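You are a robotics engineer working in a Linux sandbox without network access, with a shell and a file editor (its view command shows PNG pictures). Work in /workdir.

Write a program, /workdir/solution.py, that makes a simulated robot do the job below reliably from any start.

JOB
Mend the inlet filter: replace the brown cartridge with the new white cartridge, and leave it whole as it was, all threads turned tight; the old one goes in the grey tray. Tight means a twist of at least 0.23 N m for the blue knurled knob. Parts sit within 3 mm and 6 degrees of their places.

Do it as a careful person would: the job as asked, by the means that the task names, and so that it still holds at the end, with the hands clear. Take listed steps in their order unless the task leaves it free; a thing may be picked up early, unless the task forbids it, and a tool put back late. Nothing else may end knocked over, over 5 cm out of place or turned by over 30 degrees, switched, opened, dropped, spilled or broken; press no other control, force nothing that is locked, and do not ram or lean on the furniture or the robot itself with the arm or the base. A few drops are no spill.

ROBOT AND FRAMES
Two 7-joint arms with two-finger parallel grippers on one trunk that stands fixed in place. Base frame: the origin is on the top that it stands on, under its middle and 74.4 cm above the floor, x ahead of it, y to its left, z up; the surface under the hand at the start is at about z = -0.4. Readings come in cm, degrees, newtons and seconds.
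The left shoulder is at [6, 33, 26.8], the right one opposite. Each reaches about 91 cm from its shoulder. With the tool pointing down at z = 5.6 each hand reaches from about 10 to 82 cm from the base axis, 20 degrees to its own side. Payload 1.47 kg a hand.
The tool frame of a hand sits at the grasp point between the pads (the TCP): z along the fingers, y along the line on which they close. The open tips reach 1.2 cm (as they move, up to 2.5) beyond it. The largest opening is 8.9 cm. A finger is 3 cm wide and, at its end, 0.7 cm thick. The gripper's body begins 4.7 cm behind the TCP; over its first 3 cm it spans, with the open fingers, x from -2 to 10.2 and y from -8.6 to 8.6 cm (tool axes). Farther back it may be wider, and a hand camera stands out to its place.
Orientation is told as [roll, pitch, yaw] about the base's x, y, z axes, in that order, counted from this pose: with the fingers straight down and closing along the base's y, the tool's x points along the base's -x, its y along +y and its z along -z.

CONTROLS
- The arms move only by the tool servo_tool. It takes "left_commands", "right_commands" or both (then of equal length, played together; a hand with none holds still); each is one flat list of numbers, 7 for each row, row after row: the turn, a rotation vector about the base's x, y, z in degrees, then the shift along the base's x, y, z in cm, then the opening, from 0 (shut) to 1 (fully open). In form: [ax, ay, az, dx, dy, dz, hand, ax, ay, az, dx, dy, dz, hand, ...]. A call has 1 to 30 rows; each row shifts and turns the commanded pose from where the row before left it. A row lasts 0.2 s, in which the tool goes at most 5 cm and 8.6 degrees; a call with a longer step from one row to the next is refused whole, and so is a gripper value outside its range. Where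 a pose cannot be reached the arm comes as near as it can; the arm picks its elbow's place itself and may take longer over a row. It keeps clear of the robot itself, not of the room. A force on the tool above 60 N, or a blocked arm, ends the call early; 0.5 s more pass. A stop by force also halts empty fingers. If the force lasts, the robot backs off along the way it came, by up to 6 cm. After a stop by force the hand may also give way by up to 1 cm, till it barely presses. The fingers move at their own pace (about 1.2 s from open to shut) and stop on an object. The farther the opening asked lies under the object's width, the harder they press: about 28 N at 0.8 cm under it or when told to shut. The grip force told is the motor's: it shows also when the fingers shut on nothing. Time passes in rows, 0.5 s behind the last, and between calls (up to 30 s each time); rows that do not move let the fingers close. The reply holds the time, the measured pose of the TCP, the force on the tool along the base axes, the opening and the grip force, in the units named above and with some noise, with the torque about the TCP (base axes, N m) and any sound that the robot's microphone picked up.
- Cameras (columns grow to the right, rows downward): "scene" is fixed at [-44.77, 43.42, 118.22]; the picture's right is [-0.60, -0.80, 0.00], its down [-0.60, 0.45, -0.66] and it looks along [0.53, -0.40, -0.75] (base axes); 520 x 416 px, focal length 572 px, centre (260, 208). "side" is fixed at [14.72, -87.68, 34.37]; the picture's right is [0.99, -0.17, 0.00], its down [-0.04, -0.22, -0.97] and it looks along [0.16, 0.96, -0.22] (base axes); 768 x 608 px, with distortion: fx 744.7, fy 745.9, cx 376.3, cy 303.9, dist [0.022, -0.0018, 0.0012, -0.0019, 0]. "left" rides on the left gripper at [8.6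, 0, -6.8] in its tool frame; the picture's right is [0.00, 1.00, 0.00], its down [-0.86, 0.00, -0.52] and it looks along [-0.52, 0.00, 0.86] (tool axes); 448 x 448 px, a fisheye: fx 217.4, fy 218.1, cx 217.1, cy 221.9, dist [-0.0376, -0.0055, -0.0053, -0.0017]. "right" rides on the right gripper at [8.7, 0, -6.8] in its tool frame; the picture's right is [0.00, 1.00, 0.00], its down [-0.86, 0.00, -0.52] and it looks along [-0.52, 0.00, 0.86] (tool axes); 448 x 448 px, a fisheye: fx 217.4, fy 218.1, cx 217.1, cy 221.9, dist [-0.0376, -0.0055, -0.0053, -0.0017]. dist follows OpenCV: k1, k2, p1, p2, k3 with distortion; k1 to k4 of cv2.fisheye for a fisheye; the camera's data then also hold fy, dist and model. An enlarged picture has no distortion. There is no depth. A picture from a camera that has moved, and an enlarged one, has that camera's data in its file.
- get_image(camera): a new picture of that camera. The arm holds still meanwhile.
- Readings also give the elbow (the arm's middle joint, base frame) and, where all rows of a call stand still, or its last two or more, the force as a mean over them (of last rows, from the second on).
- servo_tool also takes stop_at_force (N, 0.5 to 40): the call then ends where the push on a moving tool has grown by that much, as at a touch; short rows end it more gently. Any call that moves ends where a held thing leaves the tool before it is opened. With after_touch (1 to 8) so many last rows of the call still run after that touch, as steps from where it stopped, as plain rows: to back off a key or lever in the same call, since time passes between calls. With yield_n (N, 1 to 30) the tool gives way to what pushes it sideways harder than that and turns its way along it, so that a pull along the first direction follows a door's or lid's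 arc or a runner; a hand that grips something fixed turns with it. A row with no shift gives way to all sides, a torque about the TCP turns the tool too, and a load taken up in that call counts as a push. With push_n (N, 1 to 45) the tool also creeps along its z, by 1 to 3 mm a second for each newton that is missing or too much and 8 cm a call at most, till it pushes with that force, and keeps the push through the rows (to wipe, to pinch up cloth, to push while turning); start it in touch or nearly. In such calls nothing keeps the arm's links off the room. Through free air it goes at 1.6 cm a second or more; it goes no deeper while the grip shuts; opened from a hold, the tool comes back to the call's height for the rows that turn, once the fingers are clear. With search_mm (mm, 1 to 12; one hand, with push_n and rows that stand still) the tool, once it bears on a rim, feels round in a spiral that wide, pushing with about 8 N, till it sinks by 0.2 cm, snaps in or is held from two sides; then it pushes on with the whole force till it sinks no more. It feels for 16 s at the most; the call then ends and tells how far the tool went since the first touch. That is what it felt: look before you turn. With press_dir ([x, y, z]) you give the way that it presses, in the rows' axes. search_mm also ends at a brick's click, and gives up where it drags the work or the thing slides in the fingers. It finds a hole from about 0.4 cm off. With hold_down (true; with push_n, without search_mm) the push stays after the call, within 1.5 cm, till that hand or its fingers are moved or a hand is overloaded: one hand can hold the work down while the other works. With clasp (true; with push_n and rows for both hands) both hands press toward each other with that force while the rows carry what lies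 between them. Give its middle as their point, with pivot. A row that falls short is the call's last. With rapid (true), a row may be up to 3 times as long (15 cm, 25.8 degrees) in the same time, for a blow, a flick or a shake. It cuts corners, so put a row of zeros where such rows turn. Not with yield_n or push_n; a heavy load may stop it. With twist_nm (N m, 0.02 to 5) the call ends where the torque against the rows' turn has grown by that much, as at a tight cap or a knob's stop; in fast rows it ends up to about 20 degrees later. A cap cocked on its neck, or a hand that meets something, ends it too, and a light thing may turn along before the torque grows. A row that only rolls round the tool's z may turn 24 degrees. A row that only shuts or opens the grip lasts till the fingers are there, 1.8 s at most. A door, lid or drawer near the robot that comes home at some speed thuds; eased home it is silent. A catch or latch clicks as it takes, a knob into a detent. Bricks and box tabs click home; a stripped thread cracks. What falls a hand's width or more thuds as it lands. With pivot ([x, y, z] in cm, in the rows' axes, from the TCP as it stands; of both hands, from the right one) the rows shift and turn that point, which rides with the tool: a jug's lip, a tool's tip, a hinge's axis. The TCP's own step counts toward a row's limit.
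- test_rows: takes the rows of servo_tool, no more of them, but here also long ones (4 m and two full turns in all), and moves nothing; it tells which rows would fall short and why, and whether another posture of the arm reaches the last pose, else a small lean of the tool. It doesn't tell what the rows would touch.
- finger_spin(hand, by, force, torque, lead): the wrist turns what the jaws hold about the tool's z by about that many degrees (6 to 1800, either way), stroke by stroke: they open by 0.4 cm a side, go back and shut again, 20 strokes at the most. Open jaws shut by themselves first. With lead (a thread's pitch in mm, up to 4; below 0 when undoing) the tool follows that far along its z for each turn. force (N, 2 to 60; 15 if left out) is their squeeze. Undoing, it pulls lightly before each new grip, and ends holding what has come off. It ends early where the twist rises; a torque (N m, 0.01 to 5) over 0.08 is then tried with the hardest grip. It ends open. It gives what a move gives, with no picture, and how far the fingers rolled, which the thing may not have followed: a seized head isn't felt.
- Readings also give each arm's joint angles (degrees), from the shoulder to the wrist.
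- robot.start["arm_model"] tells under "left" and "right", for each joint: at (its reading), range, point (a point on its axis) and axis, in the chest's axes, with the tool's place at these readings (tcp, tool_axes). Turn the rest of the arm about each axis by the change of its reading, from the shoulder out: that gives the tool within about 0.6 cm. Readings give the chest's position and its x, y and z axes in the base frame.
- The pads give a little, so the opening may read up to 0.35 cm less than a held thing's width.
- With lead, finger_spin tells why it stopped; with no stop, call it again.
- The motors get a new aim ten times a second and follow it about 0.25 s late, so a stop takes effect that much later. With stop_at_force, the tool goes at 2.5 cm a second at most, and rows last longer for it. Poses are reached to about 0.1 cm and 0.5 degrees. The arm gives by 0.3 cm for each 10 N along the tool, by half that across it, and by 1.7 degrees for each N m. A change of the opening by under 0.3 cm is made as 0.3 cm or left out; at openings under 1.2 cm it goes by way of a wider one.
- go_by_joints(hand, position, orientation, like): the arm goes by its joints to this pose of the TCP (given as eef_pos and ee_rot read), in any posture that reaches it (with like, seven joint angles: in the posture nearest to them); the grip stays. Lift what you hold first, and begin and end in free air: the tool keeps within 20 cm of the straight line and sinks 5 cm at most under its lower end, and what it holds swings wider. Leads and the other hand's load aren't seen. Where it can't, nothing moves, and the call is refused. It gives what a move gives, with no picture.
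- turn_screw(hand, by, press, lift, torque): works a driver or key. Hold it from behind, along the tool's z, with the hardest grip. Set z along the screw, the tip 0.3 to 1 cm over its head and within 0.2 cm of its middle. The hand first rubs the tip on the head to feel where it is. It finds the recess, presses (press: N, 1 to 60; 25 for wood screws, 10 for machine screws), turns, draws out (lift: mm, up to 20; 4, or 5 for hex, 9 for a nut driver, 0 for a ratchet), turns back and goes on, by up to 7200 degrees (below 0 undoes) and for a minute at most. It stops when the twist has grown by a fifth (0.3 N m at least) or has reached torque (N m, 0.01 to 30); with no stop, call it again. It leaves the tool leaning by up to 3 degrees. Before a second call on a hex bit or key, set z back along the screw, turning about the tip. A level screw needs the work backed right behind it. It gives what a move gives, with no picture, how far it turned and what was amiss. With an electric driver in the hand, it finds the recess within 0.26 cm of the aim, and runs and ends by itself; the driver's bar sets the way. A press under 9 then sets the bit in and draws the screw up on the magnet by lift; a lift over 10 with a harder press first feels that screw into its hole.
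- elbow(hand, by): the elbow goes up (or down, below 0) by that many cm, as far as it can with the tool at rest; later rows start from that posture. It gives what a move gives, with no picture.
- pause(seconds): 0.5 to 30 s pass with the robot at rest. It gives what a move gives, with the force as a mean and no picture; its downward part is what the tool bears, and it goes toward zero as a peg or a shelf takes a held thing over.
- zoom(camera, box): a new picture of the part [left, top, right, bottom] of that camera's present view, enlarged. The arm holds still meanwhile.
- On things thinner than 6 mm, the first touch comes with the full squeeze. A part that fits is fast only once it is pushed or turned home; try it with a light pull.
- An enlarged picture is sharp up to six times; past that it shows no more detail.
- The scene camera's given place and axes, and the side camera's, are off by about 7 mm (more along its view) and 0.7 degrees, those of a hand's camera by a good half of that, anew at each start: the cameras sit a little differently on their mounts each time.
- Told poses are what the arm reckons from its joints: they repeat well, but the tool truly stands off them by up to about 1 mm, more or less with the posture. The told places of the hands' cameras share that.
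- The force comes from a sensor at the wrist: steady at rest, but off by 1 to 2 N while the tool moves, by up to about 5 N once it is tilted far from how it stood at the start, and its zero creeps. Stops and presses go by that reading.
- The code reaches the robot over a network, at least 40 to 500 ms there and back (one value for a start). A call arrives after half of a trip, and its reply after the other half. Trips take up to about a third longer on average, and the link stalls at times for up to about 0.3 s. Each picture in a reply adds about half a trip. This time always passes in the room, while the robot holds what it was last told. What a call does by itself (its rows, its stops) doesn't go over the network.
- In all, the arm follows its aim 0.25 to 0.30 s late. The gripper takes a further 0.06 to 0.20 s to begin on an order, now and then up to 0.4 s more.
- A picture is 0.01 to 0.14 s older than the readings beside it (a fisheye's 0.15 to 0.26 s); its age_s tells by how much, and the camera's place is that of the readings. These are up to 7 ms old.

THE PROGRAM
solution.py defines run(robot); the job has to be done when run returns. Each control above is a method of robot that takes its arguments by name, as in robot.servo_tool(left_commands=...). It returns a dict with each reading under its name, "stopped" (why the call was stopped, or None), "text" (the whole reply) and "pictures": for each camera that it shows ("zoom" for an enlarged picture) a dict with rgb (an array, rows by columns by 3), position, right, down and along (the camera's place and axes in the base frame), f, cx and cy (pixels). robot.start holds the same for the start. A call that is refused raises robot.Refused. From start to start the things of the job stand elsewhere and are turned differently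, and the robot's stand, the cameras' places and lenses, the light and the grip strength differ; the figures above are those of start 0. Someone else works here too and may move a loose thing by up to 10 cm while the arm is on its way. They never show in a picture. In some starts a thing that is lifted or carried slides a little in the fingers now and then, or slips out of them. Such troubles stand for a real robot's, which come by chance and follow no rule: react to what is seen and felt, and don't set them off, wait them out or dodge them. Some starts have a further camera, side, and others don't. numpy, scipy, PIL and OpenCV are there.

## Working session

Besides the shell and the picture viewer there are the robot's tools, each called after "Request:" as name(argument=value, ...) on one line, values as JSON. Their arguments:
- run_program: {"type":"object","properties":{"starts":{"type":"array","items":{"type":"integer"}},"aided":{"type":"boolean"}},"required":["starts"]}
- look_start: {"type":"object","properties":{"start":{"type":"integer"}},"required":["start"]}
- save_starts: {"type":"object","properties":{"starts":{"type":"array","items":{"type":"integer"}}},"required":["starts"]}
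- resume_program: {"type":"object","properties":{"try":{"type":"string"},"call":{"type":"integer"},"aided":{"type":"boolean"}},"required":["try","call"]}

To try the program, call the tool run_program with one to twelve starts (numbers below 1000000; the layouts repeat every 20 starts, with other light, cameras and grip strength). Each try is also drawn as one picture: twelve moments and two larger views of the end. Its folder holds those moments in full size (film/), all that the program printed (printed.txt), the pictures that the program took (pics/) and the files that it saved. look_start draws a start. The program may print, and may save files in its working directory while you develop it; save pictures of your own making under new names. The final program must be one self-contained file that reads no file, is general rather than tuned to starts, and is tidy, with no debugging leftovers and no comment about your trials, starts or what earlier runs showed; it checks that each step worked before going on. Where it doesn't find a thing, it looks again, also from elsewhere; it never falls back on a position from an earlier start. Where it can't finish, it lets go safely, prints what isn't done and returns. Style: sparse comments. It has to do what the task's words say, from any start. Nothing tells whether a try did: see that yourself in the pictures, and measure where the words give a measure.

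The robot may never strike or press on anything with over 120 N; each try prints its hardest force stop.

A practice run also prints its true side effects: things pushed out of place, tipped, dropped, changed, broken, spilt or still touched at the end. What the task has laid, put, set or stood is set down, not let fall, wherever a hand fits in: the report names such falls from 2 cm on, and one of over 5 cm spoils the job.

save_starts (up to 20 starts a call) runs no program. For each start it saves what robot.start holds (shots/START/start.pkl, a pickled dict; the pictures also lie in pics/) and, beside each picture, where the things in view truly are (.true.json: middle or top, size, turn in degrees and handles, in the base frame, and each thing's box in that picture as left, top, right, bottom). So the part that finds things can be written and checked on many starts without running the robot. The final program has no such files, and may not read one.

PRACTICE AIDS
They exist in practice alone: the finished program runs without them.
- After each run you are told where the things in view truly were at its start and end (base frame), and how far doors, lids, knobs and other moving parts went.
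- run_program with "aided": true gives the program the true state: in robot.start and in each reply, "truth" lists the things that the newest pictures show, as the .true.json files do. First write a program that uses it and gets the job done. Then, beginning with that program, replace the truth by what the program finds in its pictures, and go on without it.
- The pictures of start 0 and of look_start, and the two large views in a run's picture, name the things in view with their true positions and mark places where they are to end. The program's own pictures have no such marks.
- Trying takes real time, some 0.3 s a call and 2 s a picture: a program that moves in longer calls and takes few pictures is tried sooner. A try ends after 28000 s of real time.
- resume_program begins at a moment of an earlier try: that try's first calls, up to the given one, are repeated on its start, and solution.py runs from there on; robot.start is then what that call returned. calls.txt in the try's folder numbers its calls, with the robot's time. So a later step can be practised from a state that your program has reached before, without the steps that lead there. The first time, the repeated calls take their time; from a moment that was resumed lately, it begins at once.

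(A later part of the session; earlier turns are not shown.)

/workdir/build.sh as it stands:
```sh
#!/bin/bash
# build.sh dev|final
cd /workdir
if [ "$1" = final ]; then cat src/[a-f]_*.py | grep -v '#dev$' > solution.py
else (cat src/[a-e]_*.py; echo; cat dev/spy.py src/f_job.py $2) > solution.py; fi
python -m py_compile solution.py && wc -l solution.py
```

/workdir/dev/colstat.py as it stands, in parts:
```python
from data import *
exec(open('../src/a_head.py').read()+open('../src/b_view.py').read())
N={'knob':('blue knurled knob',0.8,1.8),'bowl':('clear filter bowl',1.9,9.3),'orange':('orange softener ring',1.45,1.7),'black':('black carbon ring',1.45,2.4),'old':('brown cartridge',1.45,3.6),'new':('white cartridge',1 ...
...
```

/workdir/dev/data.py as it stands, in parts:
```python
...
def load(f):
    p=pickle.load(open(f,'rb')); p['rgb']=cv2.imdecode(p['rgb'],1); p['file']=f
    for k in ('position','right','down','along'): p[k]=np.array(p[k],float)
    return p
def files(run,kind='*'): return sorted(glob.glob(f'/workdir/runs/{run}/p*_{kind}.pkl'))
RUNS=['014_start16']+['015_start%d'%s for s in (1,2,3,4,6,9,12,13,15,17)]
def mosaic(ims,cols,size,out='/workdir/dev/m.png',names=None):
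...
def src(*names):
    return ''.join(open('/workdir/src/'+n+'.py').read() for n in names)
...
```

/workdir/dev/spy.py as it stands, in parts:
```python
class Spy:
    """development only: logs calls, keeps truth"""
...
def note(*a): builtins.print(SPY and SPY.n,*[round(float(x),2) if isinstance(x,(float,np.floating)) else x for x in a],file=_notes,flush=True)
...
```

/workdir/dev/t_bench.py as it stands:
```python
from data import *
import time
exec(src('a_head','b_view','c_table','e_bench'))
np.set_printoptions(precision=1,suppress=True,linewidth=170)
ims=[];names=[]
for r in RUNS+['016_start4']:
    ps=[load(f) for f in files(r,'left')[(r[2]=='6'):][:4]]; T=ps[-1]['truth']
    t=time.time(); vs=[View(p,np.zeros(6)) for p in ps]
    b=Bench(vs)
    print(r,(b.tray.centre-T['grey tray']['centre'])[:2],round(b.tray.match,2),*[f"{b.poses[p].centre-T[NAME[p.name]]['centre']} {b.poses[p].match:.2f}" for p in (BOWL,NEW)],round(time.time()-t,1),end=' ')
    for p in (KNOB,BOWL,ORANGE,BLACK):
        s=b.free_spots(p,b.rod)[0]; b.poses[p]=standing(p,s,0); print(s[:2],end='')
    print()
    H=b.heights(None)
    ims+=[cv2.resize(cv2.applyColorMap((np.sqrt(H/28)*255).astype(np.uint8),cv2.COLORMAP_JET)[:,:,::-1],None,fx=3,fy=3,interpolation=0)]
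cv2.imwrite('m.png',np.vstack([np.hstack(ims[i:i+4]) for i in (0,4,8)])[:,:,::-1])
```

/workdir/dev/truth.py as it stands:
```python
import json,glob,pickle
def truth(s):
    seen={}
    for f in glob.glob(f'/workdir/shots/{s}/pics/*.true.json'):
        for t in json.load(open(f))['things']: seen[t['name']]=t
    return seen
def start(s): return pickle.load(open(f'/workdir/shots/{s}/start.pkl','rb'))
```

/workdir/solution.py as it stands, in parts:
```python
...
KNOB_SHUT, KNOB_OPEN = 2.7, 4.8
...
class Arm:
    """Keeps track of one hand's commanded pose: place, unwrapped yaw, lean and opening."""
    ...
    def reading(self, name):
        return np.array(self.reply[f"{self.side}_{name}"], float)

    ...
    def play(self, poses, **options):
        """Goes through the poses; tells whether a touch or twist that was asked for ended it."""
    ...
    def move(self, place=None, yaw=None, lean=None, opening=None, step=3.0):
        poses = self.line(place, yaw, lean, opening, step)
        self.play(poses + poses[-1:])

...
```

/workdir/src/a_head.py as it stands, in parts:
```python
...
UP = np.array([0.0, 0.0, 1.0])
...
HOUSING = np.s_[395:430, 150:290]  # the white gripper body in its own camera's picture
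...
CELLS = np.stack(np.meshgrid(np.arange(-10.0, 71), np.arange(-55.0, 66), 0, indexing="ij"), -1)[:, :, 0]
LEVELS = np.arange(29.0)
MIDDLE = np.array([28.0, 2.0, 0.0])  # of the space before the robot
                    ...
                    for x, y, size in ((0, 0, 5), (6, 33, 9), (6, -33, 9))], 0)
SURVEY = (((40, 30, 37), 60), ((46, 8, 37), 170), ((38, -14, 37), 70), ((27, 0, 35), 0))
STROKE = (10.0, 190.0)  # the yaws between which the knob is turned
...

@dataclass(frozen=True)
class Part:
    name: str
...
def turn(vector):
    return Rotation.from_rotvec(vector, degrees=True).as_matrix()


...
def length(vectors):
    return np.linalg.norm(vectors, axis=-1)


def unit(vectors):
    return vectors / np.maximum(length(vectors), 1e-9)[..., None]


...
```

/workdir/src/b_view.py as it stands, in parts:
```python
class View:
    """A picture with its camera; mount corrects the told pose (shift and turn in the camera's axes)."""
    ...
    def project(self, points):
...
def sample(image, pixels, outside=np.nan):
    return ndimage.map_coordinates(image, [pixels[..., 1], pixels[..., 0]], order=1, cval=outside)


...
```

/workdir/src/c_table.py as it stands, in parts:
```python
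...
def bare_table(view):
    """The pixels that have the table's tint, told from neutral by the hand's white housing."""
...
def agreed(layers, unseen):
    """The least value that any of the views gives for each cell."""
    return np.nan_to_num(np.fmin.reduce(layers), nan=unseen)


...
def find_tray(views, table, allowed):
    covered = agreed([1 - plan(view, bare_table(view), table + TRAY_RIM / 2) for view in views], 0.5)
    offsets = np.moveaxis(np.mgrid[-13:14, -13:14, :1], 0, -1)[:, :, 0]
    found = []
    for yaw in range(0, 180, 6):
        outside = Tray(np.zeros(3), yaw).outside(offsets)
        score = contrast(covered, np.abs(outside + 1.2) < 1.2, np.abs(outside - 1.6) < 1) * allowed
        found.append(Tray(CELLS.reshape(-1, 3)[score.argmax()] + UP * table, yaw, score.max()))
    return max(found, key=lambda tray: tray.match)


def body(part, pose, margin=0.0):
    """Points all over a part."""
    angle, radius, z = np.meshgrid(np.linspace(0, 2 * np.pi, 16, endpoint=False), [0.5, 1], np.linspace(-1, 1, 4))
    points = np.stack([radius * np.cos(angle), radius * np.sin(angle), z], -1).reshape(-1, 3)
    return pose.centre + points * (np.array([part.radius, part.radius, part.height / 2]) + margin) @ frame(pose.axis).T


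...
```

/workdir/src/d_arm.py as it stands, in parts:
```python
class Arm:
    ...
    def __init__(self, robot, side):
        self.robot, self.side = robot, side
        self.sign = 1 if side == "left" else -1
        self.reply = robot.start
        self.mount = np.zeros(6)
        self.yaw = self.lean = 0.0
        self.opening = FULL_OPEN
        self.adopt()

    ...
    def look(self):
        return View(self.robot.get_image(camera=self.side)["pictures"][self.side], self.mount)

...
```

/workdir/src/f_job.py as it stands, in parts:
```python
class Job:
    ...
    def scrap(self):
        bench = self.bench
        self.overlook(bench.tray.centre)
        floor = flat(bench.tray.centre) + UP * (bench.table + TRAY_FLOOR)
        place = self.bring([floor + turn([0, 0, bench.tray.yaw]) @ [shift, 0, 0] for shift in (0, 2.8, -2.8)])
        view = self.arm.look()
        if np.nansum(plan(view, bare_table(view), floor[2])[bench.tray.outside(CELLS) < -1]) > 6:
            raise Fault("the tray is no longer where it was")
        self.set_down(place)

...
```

View /workdir/dev/m.png

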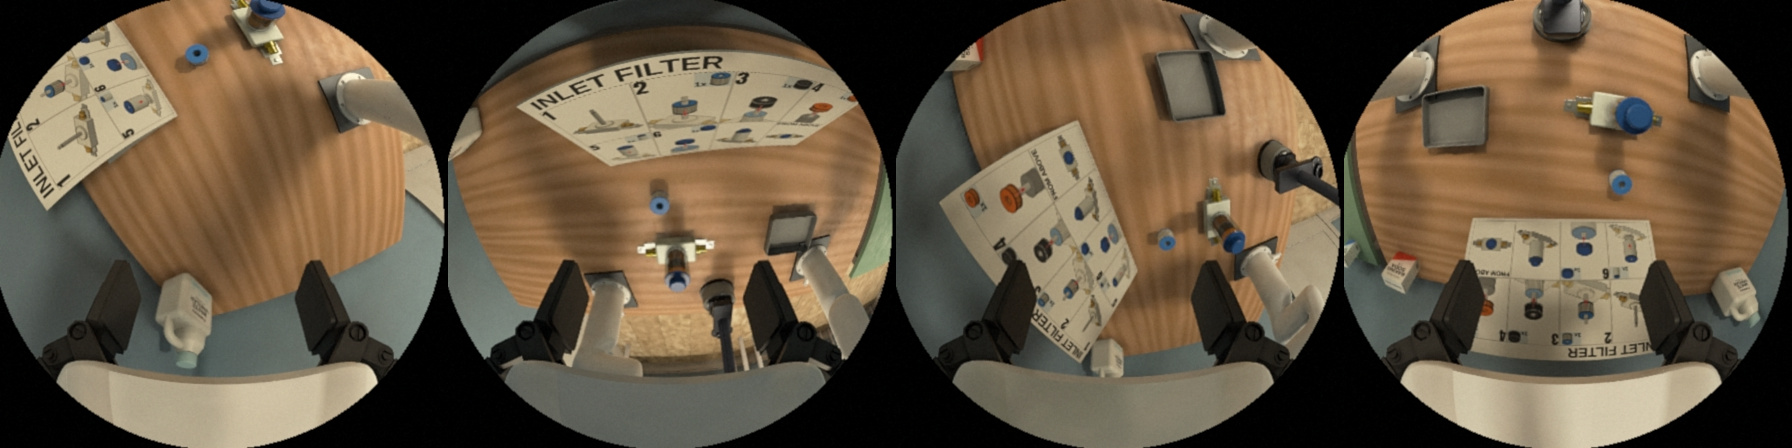

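```bash
cd /workdir/dev && python - <<'EOF'
from data import *
from truth import *
exec(src('a_head','b_view','c_table'))
np.set_printoptions(precision=2,suppress=True,linewidth=170)
for s in range(20):
    T=truth(s); p=start(s)['pictures']['left']; v=View(p,np.zeros(6))
    tint=cv2.blur(v.light[...,::2]-v.light[...,1:2],(3,3)); w=np.median(tint[HOUSING],(0,1)); b=bare_table(v)>0
    wood=np.median(tint[b],0); out=''
    if 'grey tray' in T:
        q=v.project(np.array(T['grey tray']['centre'])).astype(int)
        if np.hypot(*(q-222))<205: out=tint[q[1],q[0]]-w
    al=(tint[b]-w)@unit(wood-w)
    print(s,'white',w,'lum',round(float(np.median(v.light[HOUSING])-np.median(v.light[b])),2),'wood',wood-w,'tray',out,'along',np.percentile(al,[3,50,97]))
EOF
```

```text
0 white [0.03 0.02] lum 0.5 wood [ 0.13 -0.17] tray [-0.02  0.03] along [0.15 0.22 0.27]
1 white [ 0.05 -0.05] lum 0.44 wood [ 0.11 -0.3 ] tray [-0.03  0.03] along [0.21 0.32 0.39]
2 white [-0.03 -0.08] lum 0.4 wood [ 0.17 -0.2 ] tray [-0.01  0.01] along [0.17 0.26 0.31]
3 white [-0.03 -0.1 ] lum 0.58 wood [ 0.1  -0.26] tray  along [0.2  0.28 0.34]
4 white [ 0.06 -0.15] lum 0.5 wood [ 0.23 -0.23] tray  along [0.23 0.33 0.39]
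5 white [ 0.08 -0.1 ] lum 0.41 wood [ 0.09 -0.39] tray [-0.02  0.02] along [0.29 0.4  0.49]
6 white [ 0.05 -0.12] lum 0.44 wood [ 0.09 -0.52] tray [-0.01  0.02] along [0.36 0.53 0.66]
7 white [-0.02 -0.11] lum 0.5 wood [ 0.09 -0.27] tray  along [0.2  0.28 0.35]
8 white [-0.02 -0.07] lum 0.62 wood [ 0.14 -0.32] tray  along [0.26 0.34 0.42]
9 white [ 0.08 -0.08] lum 0.52 wood [ 0.25 -0.21] tray [-0.02  0.03] along [0.23 0.32 0.39]
10 white [ 0.06 -0.  ] lum 0.52 wood [ 0.11 -0.39] tray [-0.02  0.02] along [0.28 0.41 0.5 ]
11 white [ 0.05 -0.02] lum 0.58 wood [ 0.11 -0.43] tray [-0.03  0.02] along [0.31 0.44 0.55]
12 white [ 0.05 -0.05] lum 0.56 wood [ 0.26 -0.28] tray [-0.01  0.01] along [0.28 0.38 0.46]
13 white [0.05 0.01] lum 0.49 wood [ 0.15 -0.2 ] tray [-0.01  0.03] along [0.18 0.25 0.3 ]
14 white [ 0.03 -0.11] lum 0.59 wood [ 0.2  -0.28] tray [-0.02  0.02] along [0.24 0.35 0.42]
15 white [0.12 0.02] lum 0.68 wood [ 0.25 -0.11] tray [-0.01  0.01] along [0.21 0.27 0.31]
16 white [ 0.09 -0.05] lum 0.22 wood [ 0.22 -0.08] tray  along [0.17 0.23 0.27]
17 white [-0.   -0.06] lum 0.59 wood [ 0.08 -0.25] tray  along [0.19 0.27 0.32]
18 white [0.04 0.06] lum 0.69 wood [ 0.17 -0.16] tray  along [0.16 0.23 0.28]
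19 white [ 0.05 -0.01] lum 0.48 wood [ 0.11 -0.34] tray [-0.02  0.02] along [0.25 0.36 0.44]
```

```bash
cd /workdir/dev && python - <<'EOF'
from data import *
exec(src('a_head','b_view','c_table'))
np.set_printoptions(precision=2,suppress=True,linewidth=170)
for r in RUNS:
    o=[];tr=[]
    for f in files(r,'left'):
        p=load(f); v=View(p,np.zeros(6)); tint=cv2.blur(v.light[...,::2]-v.light[...,1:2],(5,5))
        o.append(np.median(tint[bare_table(v)>0],0))
        if len(o)==1: w=np.median(tint[HOUSING],(0,1))
        if 'grey tray' in p['truth']:
            t=p['truth']['grey tray']; q=v.project(np.array(t['centre'])+turn([0,0,t['yaw']])@[4.5,3.5,0]).astype(int)
            if np.hypot(*(q-222))<200 and q[1]<235: tr.append(tint[q[1],q[0]]-w)
    o=np.array(o)-o[0]; print(r,'wood drift',o.min(0),o.max(0),'tray',np.percentile(tr,10,0),np.percentile(tr,90,0))
EOF
```

```text
014_start16 wood drift [-0.01 -0.  ] [0.   0.01] tray [-0.02  0.01] [-0.01  0.02]
015_start1 wood drift [-0.01 -0.  ] [0.   0.02] tray [-0.05  0.03] [-0.03  0.04]
015_start2 wood drift [-0.15 -0.  ] [0.   0.16] tray [-0.02  0.01] [-0.01  0.02]
015_start3 wood drift [-0. -0.] [0.   0.02] tray [-0.    0.02] [0.   0.02]
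015_start4 wood drift [-0.01 -0.  ] [0.   0.02] tray [-0.01  0.01] [-0.01  0.02]
015_start6 wood drift [-0. -0.] [0.   0.03] tray [-0.01  0.01] [-0.    0.02]
015_start9 wood drift [-0.02 -0.  ] [0.01 0.03] tray [-0.02  0.02] [-0.01  0.03]
015_start12 wood drift [-0.01 -0.  ] [0.   0.02] tray [-0.02  0.  ] [-0.01  0.01]
015_start13 wood drift [-0.01 -0.  ] [0.   0.02] tray [-0.03  0.01] [-0.01  0.02]
015_start15 wood drift [-0.01 -0.  ] [0.   0.01] tray [-0.02 -0.  ] [-0.01  0.01]
015_start17 wood drift [-0. -0.] [0.   0.02] tray [-0.03  0.02] [-0.02  0.03]
```

```bash
cd /workdir && python - <<'EOF'
s=open('src/c_table.py').read()
i=s.index('@dataclass\nclass Tray')
s='''

def tints(view):
    return cv2.blur(view.light[..., ::2] - view.light[..., 1:2], (3, 3))


def palette_of(view):
    """The tint of white, from the hand's housing, and how the table's differs from it."""
    tint = tints(view)
    white = np.median(tint[HOUSING], (0, 1))
    pixels = view.project(CELLS[length(CELLS - MIDDLE) < 40])
    seen = np.stack([sample(layer, pixels) for layer in np.moveaxis(tint - white, 2, 0)], 1)
    return white, np.median(seen[seen[:, 0] - seen[:, 1] > 0.12], 0)


class Overview(View):
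    """A whole picture of a hand camera, with the bare table marked in it."""

    def __init__(self, picture, mount, palette):
        super().__init__(picture, mount)
        white, wood = palette
        tint, full = tints(self) - white, length(wood)
        along, aside = tint @ wood / full, tint @ [wood[1], -wood[0]] / full
        bare = (along > 0.5 * full) & (along < 1.5 * full + 0.08) & (np.abs(aside) < 0.04 + 0.3 * along)
        self.plain = {name: np.median(hue[bare]) for name, hue in self.hues.items()}
        self.plain["blue"] = white[1] - white[0]
        bare = ndimage.binary_opening(bare & (self.hues["black"] < self.plain["black"] + 0.9), np.ones((3, 3)))
        patches, _ = ndimage.label(bare)
        self.bare = (bare & (np.bincount(patches.ravel())[patches] > 600)).astype(float)

    def plan(self, image, height):
        """An image laid out on the cells at a height; NaN where the picture shows the hand or nothing."""
        pixels = self.project(CELLS + UP * height)
        across, down = np.moveaxis((pixels - [self.picture["cx"], self.picture["cy"]]) / self.f, -1, 0)
        shown = (np.hypot(across, down) < 0.97) & ((down < 0.08) | (np.abs(across) > 0.65) & (down < 0.35))
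        return np.where(shown, sample(image, pixels), np.nan)


def carve(views, table):
    """An upper bound of the height on each cell: wherever bare table shows through, there is air."""
    heights = np.full(CELLS.shape[:2], LEVELS[-1])
    for view in views:
        for level in LEVELS:
            heights[(view.plan(view.bare, table + level) > 0.5) & (heights > level)] = level
    return ndimage.grey_closing(heights, 3)


def merged(layers, unseen):
    return np.ma.masked_invalid(layers).mean(0).filled(unseen)


def contrast(layer, inside, around):
    return cv2.filter2D(layer, -1, inside / inside.sum() - around / around.sum())


def likely_places(views, part, height, allowed, others):
    """Where patches of a part's hue and about its size lie, if they are at that height; best first."""
    layers = []
    for view in views:
        alike = np.clip(2 * (cv2.blur(view.hues[part.hue], (3, 3)) - view.plain[part.hue]) / part.contrast - 1, 0, 1)
        for other, pose in others:
            cv2.fillConvexPoly(alike, cv2.convexHull(view.project(body(other, pose, 0.3)).astype(np.int32)), np.nan)
        layers.append(view.plan(alike, height))
    distance = np.hypot(*np.mgrid[-6:7, -6:7])
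    score = contrast(merged(layers, 0), distance < part.radius, np.abs(distance - part.radius - 1.8) < 0.8)
    peaks = (score == ndimage.maximum_filter(score, 5)) & (score > 0.1) & allowed
    return (CELLS[peaks] + UP * height)[np.argsort(-score[peaks])][:2 + 2 * len(views)]


'''+s[i:]
s=s.replace('agreed([1 - plan(view, bare_table(view), table','merged([1 - view.plan(view.bare, table')
open('src/c_table.py','w').write(s)
s=open('src/d_arm.py').read()
s=s.replace('return View(self.robot.get_image(camera=self.side)["pictures"][self.side], self.mount)','return Overview(self.robot.get_image(camera=self.side)["pictures"][self.side], self.mount, self.palette)')
s=s.replace('''        self.yaw = self.lean = 0.0
''','''        self.palette = palette_of(View(robot.start["pictures"][side], self.mount))
        self.yaw = self.lean = 0.0
''')
open('src/d_arm.py','w').write(s)
s=open('src/f_job.py').read()
s=s.replace('plan(view, bare_table(view), floor[2])','view.plan(view.bare, floor[2])')
open('src/f_job.py','w').write(s)
s=open('src/a_head.py').read()
s=s.replace('SURVEY = (((40, 30, 37), 60), ((46, 8, 37), 170), ((38, -14, 37), 70), ((27, 0, 35), 0))','SURVEY = (((46, 8, 37), 150), ((34, 28, 37), 60), ((36, -12, 37), 45), ((27, 0, 35), 0))')
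open('src/a_head.py','w').write(s)
s=open('dev/t_bench.py').read()
s=s.replace("vs=[View(p,np.zeros(6)) for p in ps]","pal=palette_of(View(load(files(r,'left')[0]),np.zeros(6))); vs=[Overview(p,np.zeros(6),pal) for p in ps]")
open('dev/t_bench.py','w').write(s)
EOF
./build.sh dev; cd dev; python t_bench.py | cut -c1-90
```

```text
1064 solution.py
014_start16 [-0.2 -0.3] 0.93 [-0.  -0.2 -0.3] 0.52 [-0.1 -0.1 -0.7] 0.98 0.4 [34. 25.][32.
015_start1 [0.5 0. ] 0.96 [ 0.1 -0.3 -0.1] 0.73 [ 0.3 -0.3 -0.2] 0.45 0.6 [31.  5.][28. 16
015_start2 [-0.4  0.3] 0.88 [-0.3 -0.  -0.4] 0.50 [-0.2 -0.  -0.4] 0.75 0.4 [21.  1.][23. 
015_start3 [-0.3 -0.3] 0.97 [-0.3 -0.1 -0.3] 0.75 [-0.2 -0.2 -0.3] 0.99 0.5 [28.  7.][30. 
015_start4 [ 0.  -0.2] 0.84 [-0.5  0.1  0.3] 0.74 [-0.5  0.1  0.3] 1.00 0.5 [29.  4.][29. 
015_start6 [-0.3 -1.1] 0.95 [-0.5 -0.1  0.1] 0.84 [-0.4 -0.2 -0.1] 0.63 0.6 [33.  6.][32. 
015_start9 [ 0.6 -0.4] 0.95 [ 0.3  0.1 -0.8] 0.92 [ 0.4  0.  -0.8] 0.98 0.4 [28. 26.][12. 
015_start12 [ 0.3 -0.1] 0.96 [ 0.2  0.  -0.3] 0.83 [ 0.2 -0.  -0.5] 0.87 0.7 [34.  5.][31.
015_start13 [0.2 0. ] 0.94 [ 0.1 -0.1 -0.9] 0.63 [ 0.3 -0.2 -1. ] 0.90 0.5 [31. 17.][17. -
015_start15 [0.2 0.1] 0.94 [-0.2 -0.   0.2] 0.96 [-0.2 -0.   0.2] 0.68 0.5 [33. 19.][35.  
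015_start17 [ 0.3 -0.3] 0.89 [ 0.  -0.1 -1.1] 0.72 [ 0.2 -0.1 -0.9] 0.75 0.5 [15. 12.][36.
016_start4 [ 0.  -0.2] 0.79 [-0.4  0.1  0. ] 0.67 [-0.2 -0.1 -0.2] 0.82 0.5 [29.  4.][29. 
```

View /workdir/dev/m.png

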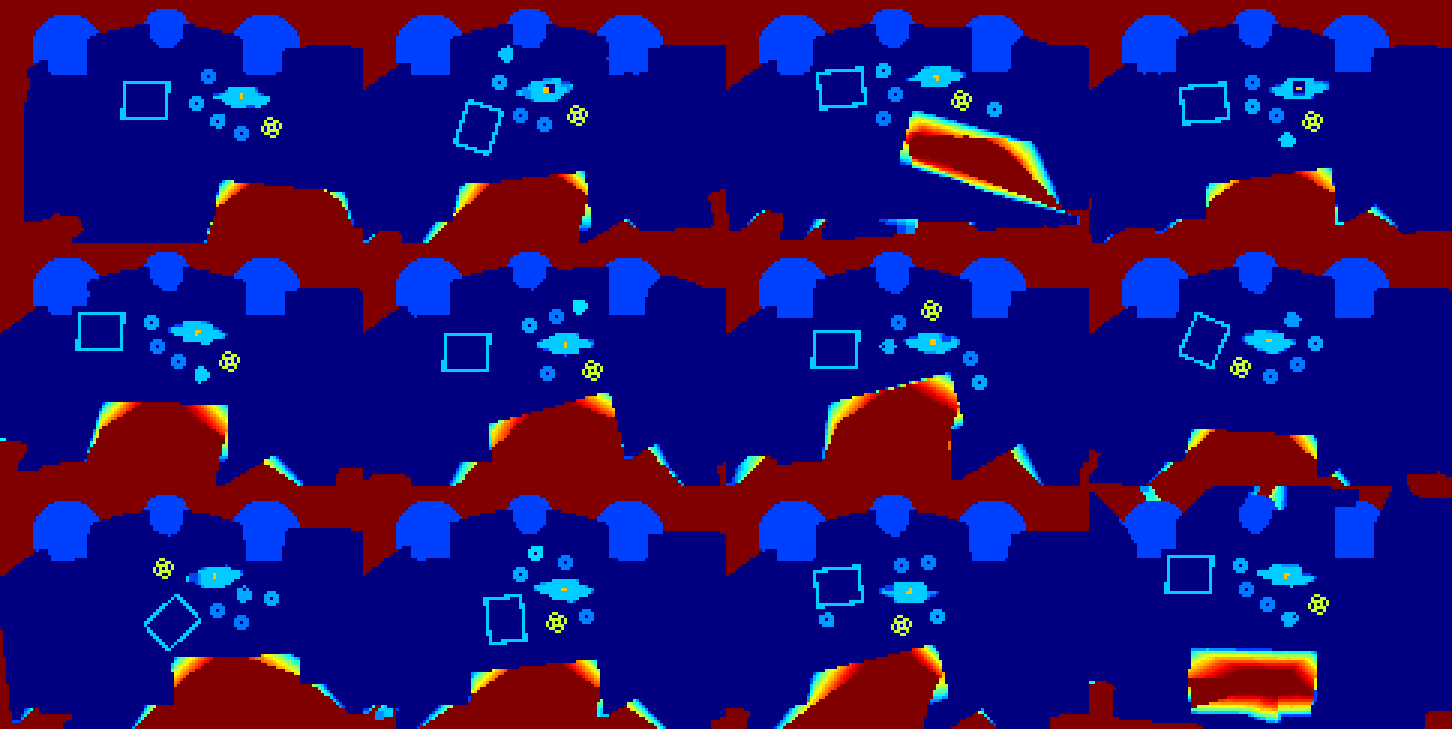

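Request:
run_program(starts=[0,4,12], aided=true)

```text
start 0: the program ran to its end; ended at 695 s after 349 calls; force stops 0; side effects: none; picture: runs/018_start0/film.png
truly, at the start (base frame, cm): white cartridge middle [13.1, -2.1, 1.4], turned -14.0 degrees; black carbon ring middle [20.9, 8.9, 7.9], turned -83.0 degrees; orange softener ring middle [20.9, 8.9, 9.9], turned -83.0 degrees; clear filter bowl middle [20.9, 8.9, 7.0], turned -83.0 degrees; blue knurled knob middle [20.9, 8.9, 12.6], turned 143.0 degrees; brown cartridge middle [20.9, 8.9, 4.9], turned -83.0 degrees; scrap top [26.7, -22.6, 0.0], turned -83.0 degrees; leaflet middle [55.5, 21.9, 12.8], turned -76.0 degrees; grey tray middle [26.7, -22.6, 1.1], turned -83.0 degrees
truly, at the end (base frame, cm): white cartridge middle [20.9, 9.0, 4.9], turned -13.0 degrees; black carbon ring middle [20.9, 8.9, 7.9], turned -174.0 degrees; orange softener ring middle [21.0, 8.9, 9.9], turned 6.0 degrees; clear filter bowl middle [20.9, 9.0, 7.0], turned -83.0 degrees; blue knurled knob middle [20.9, 8.9, 12.6], turned -54.0 degrees; brown cartridge middle [27.0, -22.0, 1.8], turned -83.0 degrees; scrap top [26.7, -22.6, 0.0], turned -83.0 degrees; grey tray middle [26.7, -22.6, 1.1], turned -83.0 degrees; leaflet middle [55.5, 21.9, 12.8], turned -76.0 degrees
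Done.

start 4: the program ran to its end; ended at 704 s after 387 calls; force stops 0; side effects: none; picture: runs/018_start4/film.png
truly, at the start (base frame, cm): white cartridge middle [33.9, 11.6, 0.9], turned 82.0 degrees; black carbon ring middle [19.8, 10.2, 7.4], turned -95.0 degrees; orange softener ring middle [19.8, 10.2, 9.4], turned -95.0 degrees; clear filter bowl middle [19.8, 10.2, 6.5], turned -95.0 degrees; blue knurled knob middle [19.8, 10.2, 12.1], turned -95.0 degrees; brown cartridge middle [19.8, 10.2, 4.4], turned -95.0 degrees; scrap top [19.0, -21.8, -0.5], turned -95.0 degrees; leaflet middle [53.1, -0.6, 12.3], turned -91.0 degrees; grey tray middle [19.0, -21.8, 0.6], turned -95.0 degrees
truly, at the end (base frame, cm): white cartridge middle [19.8, 10.3, 4.4], turned 81.0 degrees; black carbon ring middle [19.9, 10.3, 7.4], turned -50.0 degrees; orange softener ring middle [19.8, 10.2, 9.4], turned -94.0 degrees; clear filter bowl middle [19.8, 10.3, 6.5], turned -95.0 degrees; blue knurled knob middle [19.8, 10.2, 12.1], turned 68.0 degrees; brown cartridge middle [19.1, -22.1, 1.3], turned -5.0 degrees; scrap top [19.0, -21.8, -0.5], turned -95.0 degrees; leaflet middle [53.1, -0.6, 12.3], turned -91.0 degrees; grey tray middle [19.0, -21.8, 0.6], turned -95.0 degrees
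Done.

start 12: the program ran to its end; ended at 413 s after 264 calls; force stops 0; side effects: none; picture: runs/018_start12/film.png
truly, at the start (base frame, cm): white cartridge middle [14.9, 12.5, 0.9], turned 42.0 degrees; black carbon ring middle [21.9, 4.7, 7.4], turned -95.0 degrees; clear filter bowl middle [21.9, 4.7, 6.5], turned -95.0 degrees; blue knurled knob middle [21.9, 4.7, 12.2], turned -139.0 degrees; brown cartridge middle [21.9, 4.7, 4.4], turned -95.0 degrees; scrap top [21.7, -16.9, -0.5], turned 155.0 degrees; grey tray middle [21.7, -16.9, 0.6], turned 155.0 degrees; leaflet middle [62.1, -0.9, 12.3], turned -94.0 degrees
truly, at the end (base frame, cm): white cartridge middle [14.9, 12.5, 0.9], turned 42.0 degrees; black carbon ring middle [24.0, 19.9, 0.3], turned -110.0 degrees; orange softener ring middle [28.0, -6.0, -0.1], turned -125.0 degrees; clear filter bowl middle [32.0, 10.9, 3.7], turned -95.0 degrees; blue knurled knob middle [33.0, 0.0, 0.0], turned -41.0 degrees; brown cartridge middle [22.0, -17.1, 1.3], turned -102.0 degrees; scrap top [21.7, -16.9, -0.5], turned 155.0 degrees; grey tray middle [21.7, -16.9, 0.6], turned 155.0 degrees; leaflet middle [62.1, -0.9, 12.3], turned -94.0 degrees
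Stopped, as the tray is no longer where it was. Not done: put the brown cartridge in the tray; put on the white cartridge; put on the black ring; put on the orange ring; put on the bowl; screw the knob tight; check the tray.
```

```bash
cd /workdir; grep -v STEP runs/018_start0/notes.log | cut -c1-330; echo; grep -E "FAULT|foot|twists|knob (top|lands)|tight" runs/018_start4/notes.log | cut -c1-200; echo;  tail -22 runs/018_start12/notes.log | head -10| cut -c1-150
```

```text
25 gauge [20.91  8.99  0.  ] -0.46 -0.06 0.93 [ 0.3  -0.1  -0.16 -0.38 -0.36  0.57]
79 strokes 11
84 down knob [31.    3.01  2.53] 90.0 0.0 -0.06
89 sighting knob [31.    3.11  0.46] 0.0 0.97 ([31.0, 3.0, 0.5], 0)
93 sighting bowl [20.94  8.96  6.95] 0.0 1.0 ([20.9, 8.9, 7.0], 0)
96 hover bowl 90.0 0.0 [-0.02 -0.02  0.01] 1.0
104 down bowl [32.   13.01  8.86] 90.0 0.0 -0.03
109 sighting bowl [31.97 12.98  4.2 ] 0.0 1.0 ([32.0, 12.9, 4.2], 0)
113 sighting orange ring [20.89  9.01  9.87] 0.0 1.0 ([20.9, 8.9, 9.9], 0)
116 hover orange ring 135.0 0.0 [ 0.03 -0.09  0.02] 0.96
124 down orange ring [24.98 22.    2.08] 180.0 0.0 -0.0
129 sighting orange ring [24.92 22.09  0.41] 0.0 1.0 ([25.0, 22.0, 0.4], 0)
133 sighting black ring [20.94  9.14  7.55] 0.0 0.9 ([20.9, 8.9, 7.9], 0)
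136 hover black ring 135.0 0.0 [-0.05 -0.17  0.26] 0.84
144 down black ring [27.   -5.01  2.27] 90.0 0.0 -0.02
149 sighting black ring [26.99 -4.98  0.74] 0.0 0.85 ([27.0, -5.1, 0.8], 0)
153 sighting brown cartridge [20.92  9.03  4.77] 0.0 0.89 ([20.9, 8.9, 4.9], 0)
156 hover brown cartridge 90.0 0.0 [-0.   -0.07  0.05] 0.86
168 down brown cartridge [ 27.   -22.01   5.06] 90.0 0.0 0.03
173 sighting brown cartridge [ 26.99 -21.96   1.76] 0.0 1.0 ([27.0, -22.0, 1.8], 0)
177 sighting white cartridge [13.12 -2.05  1.34] 0.0 1.0 ([13.1, -2.1, 1.4], 0)
180 hover white cartridge 90.0 0.0 [-0.   -0.05  0.  ] 1.0
187 held white cartridge [-0.03  0.07  0.08] 0.88 0.94 [0.09 0.07 3.3 ] 0.94
193 foot -0.02 [-0.2  0.5  0.8]
198 sighting white cartridge [20.91  9.1   4.8 ] 0.0 0.89 ([20.9, 9.0, 4.9], 0)
202 sighting black ring [26.99 -4.98  0.74] 0.0 0.91 ([27.0, -5.1, 0.8], 0)
205 hover black ring 90.0 0.0 [-0.03 -0.09  0.  ] 0.99
212 held black ring [ 0.03  0.04 -0.09] 1.03 0.9 [0.01 0.04 1.5 ] 0.84
218 foot -0.04 [-0.4  0.5  1. ]
223 sighting black ring [20.87  8.98  7.7 ] 0.0 0.91 ([20.9, 8.9, 7.9], 0)
227 sighting orange ring [24.93 22.11  0.41] 0.0 1.0 ([25.0, 22.0, 0.4], 0)
230 hover orange ring 0.0 0.0 [-0.03 -0.09  0.  ] 1.0
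237 held orange ring [-0.05  0.06  0.06] 1.37 0.96 [0.01 0.05 1.77] 0.95
243 foot 0.03 [-0.6  0.5  1.5]
248 sighting orange ring [20.93  8.97  9.84] 0.0 0.99 ([21.0, 8.9, 9.9], 0)
252 sighting bowl [31.99 12.96  4.2 ] 0.0 1.0 ([32.0, 12.9, 4.2], 0)
255 hover bowl 90.0 0.0 [-0.02 -0.04  0.  ] 1.0
262 held bowl [-0.03  0.   -0.  ] 0.17 0.96 [0.05 0.02 4.66] 0.96
268 foot 0.01 [-0.1  0.1  1. ]
273 sighting bowl [20.88  9.08  6.92] 0.0 1.0 ([20.9, 9.0, 7.0], 0)
277 sighting knob [30.97  3.09  0.46] 0.0 0.97 ([31.0, 3.0, 0.5], 0)
280 hover knob 105.0 0.0 [-0.02 -0.08  0.  ] 0.97
287 held knob [ 0.19  0.04 -0.14] 2.4 0.71 [-0.    0.04  1.79] 0.72
291 knob lands 13.02
338 twists [0.1  0.3  0.26 0.34 0.49]
338 tight after 11 92.5
342 knob top 0.16
347 sighting brown cartridge [ 26.98 -21.97   1.76] 0.0 1.0 ([27.0, -22.0, 1.8], 0)

176 FAULT discard [] the tray is no longer where it was
183 FAULT discard [] the tray is no longer where it was
197 FAULT discard [] the tray is no longer where it was
231 foot -0.04 [0.5 0.  0.5]
256 foot -0.01 [0.2 0.1 1. ]
281 foot 0.0 [0.1 0.3 1.1]
306 foot -0.03 [0.4 0.3 0.8]
311 STEP screw the knob tight
329 knob lands 13.04
376 twists [0.21 0.   0.41 0.15 0.55]
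376 tight after 11 92.5
380 knob top 0.19

133 sighting black ring [21.99  4.87  7.01] 0.0 0.91 ([21.9, 4.7, 7.4], 0)
136 hover black ring 90.0 0.0 [-0.07  0.05  0.06] 0.9
144 down black ring [24.   20.02  1.65] 75.0 0.0 -0.19
149 sighting black ring [24.09 19.84  0.21] 0.0 0.95 ([24.0, 19.9, 0.3], 0)
149 STEP put the brown cartridge in the tray
153 sighting brown cartridge [21.95  4.76  4.2 ] 0.0 0.88 ([21.9, 4.7, 4.4], 0)
156 hover brown cartridge 90.0 0.0 [-0.07 -0.02  0.02] 0.75
166 FAULT discard [] the tray is no longer where it was
173 FAULT discard [] the tray is no longer where it was
180 FAULT discard [] the tray is no longer where it was
```

```bash
cd /workdir && sed -n '362,378p' runs/018_start4/calls.log | cut -c1-175; cd dev; python - <<'EOF'
from data import *
exec(src('a_head','b_view','c_table'))
ims=[]
for r,n in (('018_start12',166),('018_start4',176)):
    pal=palette_of(View(load(files(r,'left')[0]),np.zeros(6))); v=Overview(load(f'../runs/{r}/p{n}_left.pkl'),np.zeros(6),pal)
    ims+=[v.picture['rgb'],v.picture['rgb']*(1-0.7*v.bare)[...,None]]
mosaic(ims,4,400)
EOF
```

```text
362 servo_tool 3 t 639.4 [19.84, 10.24, 13.94] [-0.2, -0.2, -170.5] F [0.0, -0.3, 0.9] T [0.06, 0.02, -0.05] w 3.6 22.7 E [-9. 38. 52.] J7 48.5  
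363 servo_tool 30 0.12 t 646.1 [19.81, 10.19, 13.92] [-0.3, -0.3, 99.6] F [-0.4, -0.4, 0.2] T [0.02, 0.14, -0.04] w 3.6 22.6 E [-4. 42. 53.] J7 -29.1  
364 servo_tool 30 0.12 t 653.1 [19.78, 10.23, 13.88] [0.1, -0.2, 9.8] F [0.4, 4.3, 2.9] T [-0.28, 0.15, 0.03] w 3.6 22.0 E [ 1. 45. 54.] J7 -108.2  
365 servo_tool 13 t 657.6 [19.86, 10.19, 14.03] [0.0, -0.1, -170.2] F [0.7, 0.3, 0.4] T [-0.02, 0.16, -0.01] w 4.79 0.1 E [-9. 38. 52.] J7 48.8  
366 servo_tool 3 t 660.0 [19.79, 10.26, 13.85] [0.0, -0.1, -169.9] F [2.8, -2.5, 0.6] T [-0.01, 0.04, -0.04] w 3.6 27.7 E [-9. 38. 52.] J7 49.1  
367 servo_tool 30 0.12 t 666.7 [19.8, 10.27, 13.83] [0.1, 0.1, 100.1] F [-0.2, -1.0, 0.5] T [0.05, 0.17, -0.04] w 3.6 28.0 E [-4. 42. 54.] J7 -29.2  
368 servo_tool 30 0.12 t 673.3 [19.83, 10.25, 13.77] [0.3, -0.1, 14.6] F [-0.5, 2.6, 1.5] T [-0.61, 0.03, -0.15] w 3.6 27.4 E [ 1. 44. 54.] J7 -103.8 stopped in row 30 (left h
369 servo_tool 14 t 676.8 [19.83, 10.26, 13.74] [0.0, 0.0, 100.5] F [0.4, 0.0, 0.4] T [0.03, 0.11, -0.01] w 4.79 0.1 E [-4. 42. 54.] J7 -28.6  
370 servo_tool 2 t 677.8 [19.86, 10.24, 13.86] [-0.1, 0.0, 100.0] F [0.8, 0.2, 0.6] T [-0.01, 0.16, -0.01] w 4.79 0.1 E [-4. 42. 54.] J7 -29.1  
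371 servo_tool 3 t 679.5 [19.83, 10.24, 13.86] [0.0, 0.0, 99.9] F [-2.0, -0.2, 0.6] T [-0.04, -0.14, -0.08] w 3.6 21.7 E [-4. 42. 54.] J7 -29.2  
372 servo_tool 2 t 681.1 [19.83, 10.24, 13.86] [0.0, 0.0, 98.3] F [0.9, -0.1, 0.4] T [0.08, 0.12, 0.2] w 3.56 27.6 E [-4. 42. 53.] J7 -30.6  
373 servo_tool 2 t 682.2 [19.83, 10.24, 13.86] [0.0, 0.0, 97.1] F [0.5, 0.5, 0.6] T [-0.19, 0.2, -0.01] w 3.56 27.6 E [-4. 42. 53.] J7 -31.7  
374 servo_tool 2 t 683.2 [19.83, 10.24, 13.86] [0.0, 0.1, 95.7] F [0.7, 0.0, 0.2] T [0.09, 0.08, 0.4] w 3.56 27.6 E [-4. 42. 54.] J7 -32.9  
375 servo_tool 2 t 684.3 [19.83, 10.24, 13.86] [0.0, 0.1, 94.3] F [0.9, 0.8, 1.0] T [-0.19, 0.51, 0.14] w 3.56 28.2 E [-4. 42. 53.] J7 -34.2  
376 servo_tool 2 t 685.4 [19.83, 10.24, 13.86] [0.0, 0.1, 93.1] F [0.0, -0.9, 0.3] T [0.06, -0.16, 0.54] w 3.56 27.9 E [-4. 42. 54.] J7 -35.2  
377 servo_tool 3 t 687.0 [19.83, 10.24, 13.85] [0.0, 0.1, 92.2] F [0.7, 0.0, 0.1] T [0.02, 0.14, -0.01] w 4.79 0.1 E [-4. 42. 54.] J7 -36.0  
378 servo_tool 4 t 688.5 [19.78, 10.25, 17.37] [-0.1, 0.1, 92.2] F [0.5, 0.1, 0.2] T [0.02, 0.12, -0.01] w 4.79 0.1 E [-5. 43. 53.] J7 -35.9  
```

View /workdir/dev/m.png

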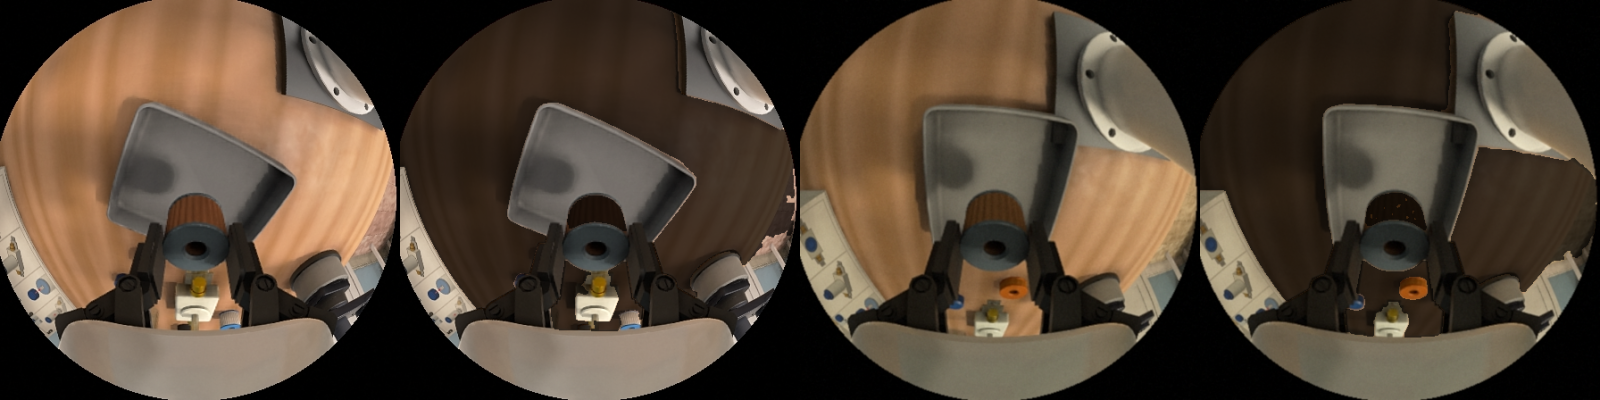

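```bash
cd /workdir && cat > dev/probe2.py <<'EOF'


def run(robot):
    robot=Spy(robot)
    globals()['palette_of']=lambda v: None
    globals()['View']=lambda *a: None
    robot.start.setdefault('pictures',{})['left']=None
    A=Arm(robot,'left'); A.opening=KNOB_SHUT; A.lean=0.0
    for i in range(13):
        A.move(yaw=A.yaw-1.5*(i>0))
        t=[A.reading('torque')[2]]
        for k in range(7): A.reply=robot.pause(seconds=0.5); t.append(A.reading('torque')[2])
        u=[]
        for k in range(3): A.play([(A.aim,A.yaw,0.0,KNOB_SHUT)]*4); u.append(A.reading('torque')[2])
        note(A.reply['left_ee_rot'][2],np.array(t),np.mean(t),np.array(u))
    note(robot.pause(seconds=1)['text'][:420])
EOF
cat src/[a-d]_*.py dev/spy.py dev/probe2.py > solution.py
```

```text
(no output)
```

Request:
resume_program(try="018_start4", call=371, aided=true)

```text
start 4: the program ran to its end; ended at 856 s after 144 calls; force stops 0; side effects: wf knob is still touched; picture: runs/019_start4/film.png
truly, at the start (base frame, cm): white cartridge middle [33.9, 11.6, 0.9], turned 82.0 degrees; black carbon ring middle [19.8, 10.2, 7.4], turned -95.0 degrees; orange softener ring middle [19.8, 10.2, 9.4], turned -95.0 degrees; clear filter bowl middle [19.8, 10.2, 6.5], turned -95.0 degrees; blue knurled knob middle [19.8, 10.2, 12.1], turned -95.0 degrees; brown cartridge middle [19.8, 10.2, 4.4], turned -95.0 degrees; scrap top [19.0, -21.8, -0.5], turned -95.0 degrees; leaflet middle [53.1, -0.6, 12.3], turned -91.0 degrees; grey tray middle [19.0, -21.8, 0.6], turned -95.0 degrees
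truly, at the end (base frame, cm): white cartridge middle [19.8, 10.3, 4.4], turned 81.0 degrees; black carbon ring middle [19.9, 10.3, 7.4], turned -50.0 degrees; orange softener ring middle [19.8, 10.2, 9.4], turned -94.0 degrees; clear filter bowl middle [19.8, 10.3, 6.5], turned -95.0 degrees; blue knurled knob middle [19.8, 10.2, 12.1], turned 67.0 degrees; brown cartridge middle [19.1, -22.1, 1.3], turned -5.0 degrees; scrap top [19.0, -21.8, -0.5], turned -95.0 degrees; leaflet middle [53.1, -0.6, 12.3], turned -91.0 degrees; grey tray middle [19.0, -21.8, 0.6], turned -95.0 degrees
```

```bash
cd /workdir && cat runs/019_start4/notes.log
```

```text
11 100.0 [-0.13  0.04  0.15  0.11  0.12 -0.02 -0.15 -0.12] -0.0 [ 0.1  -0.02 -0.16]
22 98.3 [-0.12  0.1  -0.18 -0.12 -0.23  0.22 -0.01  0.05] -0.04 [-0.1   0.04 -0.23]
33 96.8 [ 0.13 -0.11 -0.09 -0.15  0.22  0.28 -0.07  0.04] 0.03 [0.14 0.25 0.14]
44 95.3 [ 0.09 -0.21  0.03  0.07  0.2  -0.33  0.23 -0.05] 0.0 [-0.31  0.07 -0.2 ]
55 93.8 [ 0.38  0.14 -0.12 -0.3   0.09  0.28 -0.11 -0.3 ] 0.01 [-0.12  0.09  0.29]
66 92.3 [ 0.15  0.34 -0.12 -0.3   0.11 -0.15 -0.32  0.11] -0.02 [-0.16  0.1  -0.15]
77 90.8 [ 0.5  -0.14  0.32 -0.29 -0.35  0.28 -0.32 -0.38] -0.05 [-0.32  0.31 -0.37]
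88 89.2 [-0.01 -0.08 -0.26  0.13  0.24 -0.2   0.24 -0.2 ] -0.02 [ 0.1 -0.2  0.1]
99 87.5 [ 0.33  0.02  0.02  0.3  -0.17 -0.35  0.08  0.22] 0.06 [-0.36 -0.24  0.07]
110 86.4 [ 0.49 -0.03  0.37 -0.24  0.23  0.26 -0.36 -0.4 ] 0.04 [ 0.24 -0.39  0.25]
121 84.9 [ 0.5   0.32  0.19  0.35  0.22  0.13  0.18 -0.4 ] 0.19 [-0.2   0.08 -0.18]
132 83.4 [ 0.49 -0.1  -0.35  0.36 -0.35  0.31 -0.34 -0.4 ] -0.05 [-0.33  0.29 -0.35]
143 82.0 [ 0.26 -0.13  0.37  0.4  -0.37  0.32  0.31 -0.38] 0.1 [ 0.32 -0.4  -0.37]
144 time: 856.0
left_eef_pos: [19.8, 10.25, 13.84]
left_ee_rot: [0.0, -0.1, 82.0]
left_ft_force: [3.0, 2.2, 0.4]
left_mean force: [3.43, 3.03, 0.48]
left_torque: [0.15, -0.45, 0.32]
left_width: 3.53
left_finger_force: 26.3
left_joint angles: [49.7, -35.6, 9.7, 163.6, 7.0, 52.0, -44.7]
left_elbow: [-3.0, 42.2, 53.62]
right_eef_pos: [30.08, -71.98, 41.97]
right_ee_rot: [0.1, -0.1, -150.0]
right_ft_force: [-0.1, -0.4, 0.0]
```

```bash
cd /workdir && grep -n "" runs/011_start0/printed.txt | tail -42 | cut -c1-150 | head -40; tail -25 runs/011_start0/solution.py
```

```text
20:5F 60 ok
21:5F 120 ok
22:1F -60 ok
23:1F 0 ok
24:1F 60 ok
25:1F 120 ok
26:1W -90 row 3 (row 3: joint 1, 7 at its end (1 is at the shoulder); short by 5.3 cm and 0.0 ; another posture of the arm reaches the last 
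27:1W -30 row 3 (row 3: meet the robot's body; short by 9.2 cm and 0.0 ; no clear posture reaches the last pose from here; it does with the 
28:1W 30 row 3 (row 3: meet the robot's body; short by 1.8 cm and 0.0 ; no clear posture reaches the last pose from here; it does with the 
29:1W 90 ok
30:1W 150 ok
31:6W -90 row 2, 3 (row 2: meet the robot's body; short by 7.9 cm and 0.0 ; another posture of the arm reaches the last pose)
32:6W -30 ok
33:6W 30 ok
34:6W 90 ok
35:6W 150 row 3 (row 3: joint 2, 4 at its end (1 is at the shoulder); short by 0.3 cm and 0.0 ; another posture of the arm reaches the last 
36:7W -90 ok
37:7W -30 ok
38:7W 30 row 3 (row 3: meet the robot's body; short by 1.6 cm and 0.0 ; no clear posture reaches the last pose from here; it does with the 
39:7W 90 ok
40:7W 150 ok
41:13W -90 row 2, 3 (row 2: joint 2, 7 at its end (1 is at the shoulder); short by 4.5 cm and 0.0 ; another posture of the arm reaches the la
42:13W -30 ok
43:13W 30 ok
44:13W 90 ok
45:13W 150 ok
46:4T -90 ok
47:4T -30 ok
48:4T 30 row 2, 3 (row 2: meet the other arm; short by 5.5 cm and 0.0 ; no clear posture reaches the last pose from here; it does with the 
49:4T 90 ok
50:4T 150 ok
51:7T -90 row 1, 2, 3 (row 1: joint 1, 7 at its end (1 is at the shoulder); short by 1.4 cm and 3.0 ; another posture of the arm reaches the
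52:7T -30 ok
53:7T 30 ok
54:7T 90 ok
55:7T 150 ok
56:15W -90 ok
57:15W -30 ok
58:15W 30 ok
59:15W 90 ok
    pre=[]
    for i in range(20):
        L.rows(pre+[Z(w=sh)]+[Z(0.15*a/360,a,sh)]*7,'stroke')
        p=L.cp.copy()
        r=L.rows([Z(0.1,0,sh)]*8,'pull',stop_at_force=4)
        if not r['stopped']: return
        pre=[[0,0,0,*(p-L.cp),sh],Z(w=op)]+[Z(0,-a,op)]*7
import time,re
def run(robot):
    L=Arm(robot,'left'); Rr=Arm(robot,'right'); Rr.move([28,-58,40],ori(-45))
    def ok(A,poses,w=6):
        p,R=A.cp,A.cR; rows=[]
        for q,Q in poses:
            rows+=[*Rot.from_matrix(Q@R.T).as_rotvec(degrees=True),*(np.array(q)-p),w/8.9]; p,R=np.array(q,float),Q
        return robot.test_rows(**{A.n+'_commands':[float(v) for v in rows]})['text']
    t=time.time()
    for name,xy in (('16F',(21.9,25.3)),('2F',(15.5,14.6)),('7F',(18.8,17.1)),('13F',(19.6,16.1)),('5F',(24.4,18.4)),('1F',(19.2,5.8))):
        for yaw in (-60,0,60,120):
            s=ok(L,[((*xy,32),ori(yaw))]+[((*xy,z),ori(yaw)) for z in (23,14,8)])
            print(name,yaw,'ok' if 'every' in s else re.sub('left hand would fall short: |degrees|the arm would ','',s)[:150])
    for name,xy in (('1W',(7.3,-7.4)),('6W',(11.1,16.8)),('7W',(10,6.2)),('13W',(25.3,25.9)),('4T',(19,-21.8)),('7T',(17,-14.9)),('15W',(11.9,2))):
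        for yaw in (-90,-30,30,90,150):
            s=ok(L,[((*xy,25),ori(yaw))]+[((*xy,z),ori(yaw)) for z in (14,4.5)])
            print(name,yaw,'ok' if 'every' in s else re.sub('left hand would fall short: |degrees|the arm would ','',s)[:130])
    print(time.time()-t)
```

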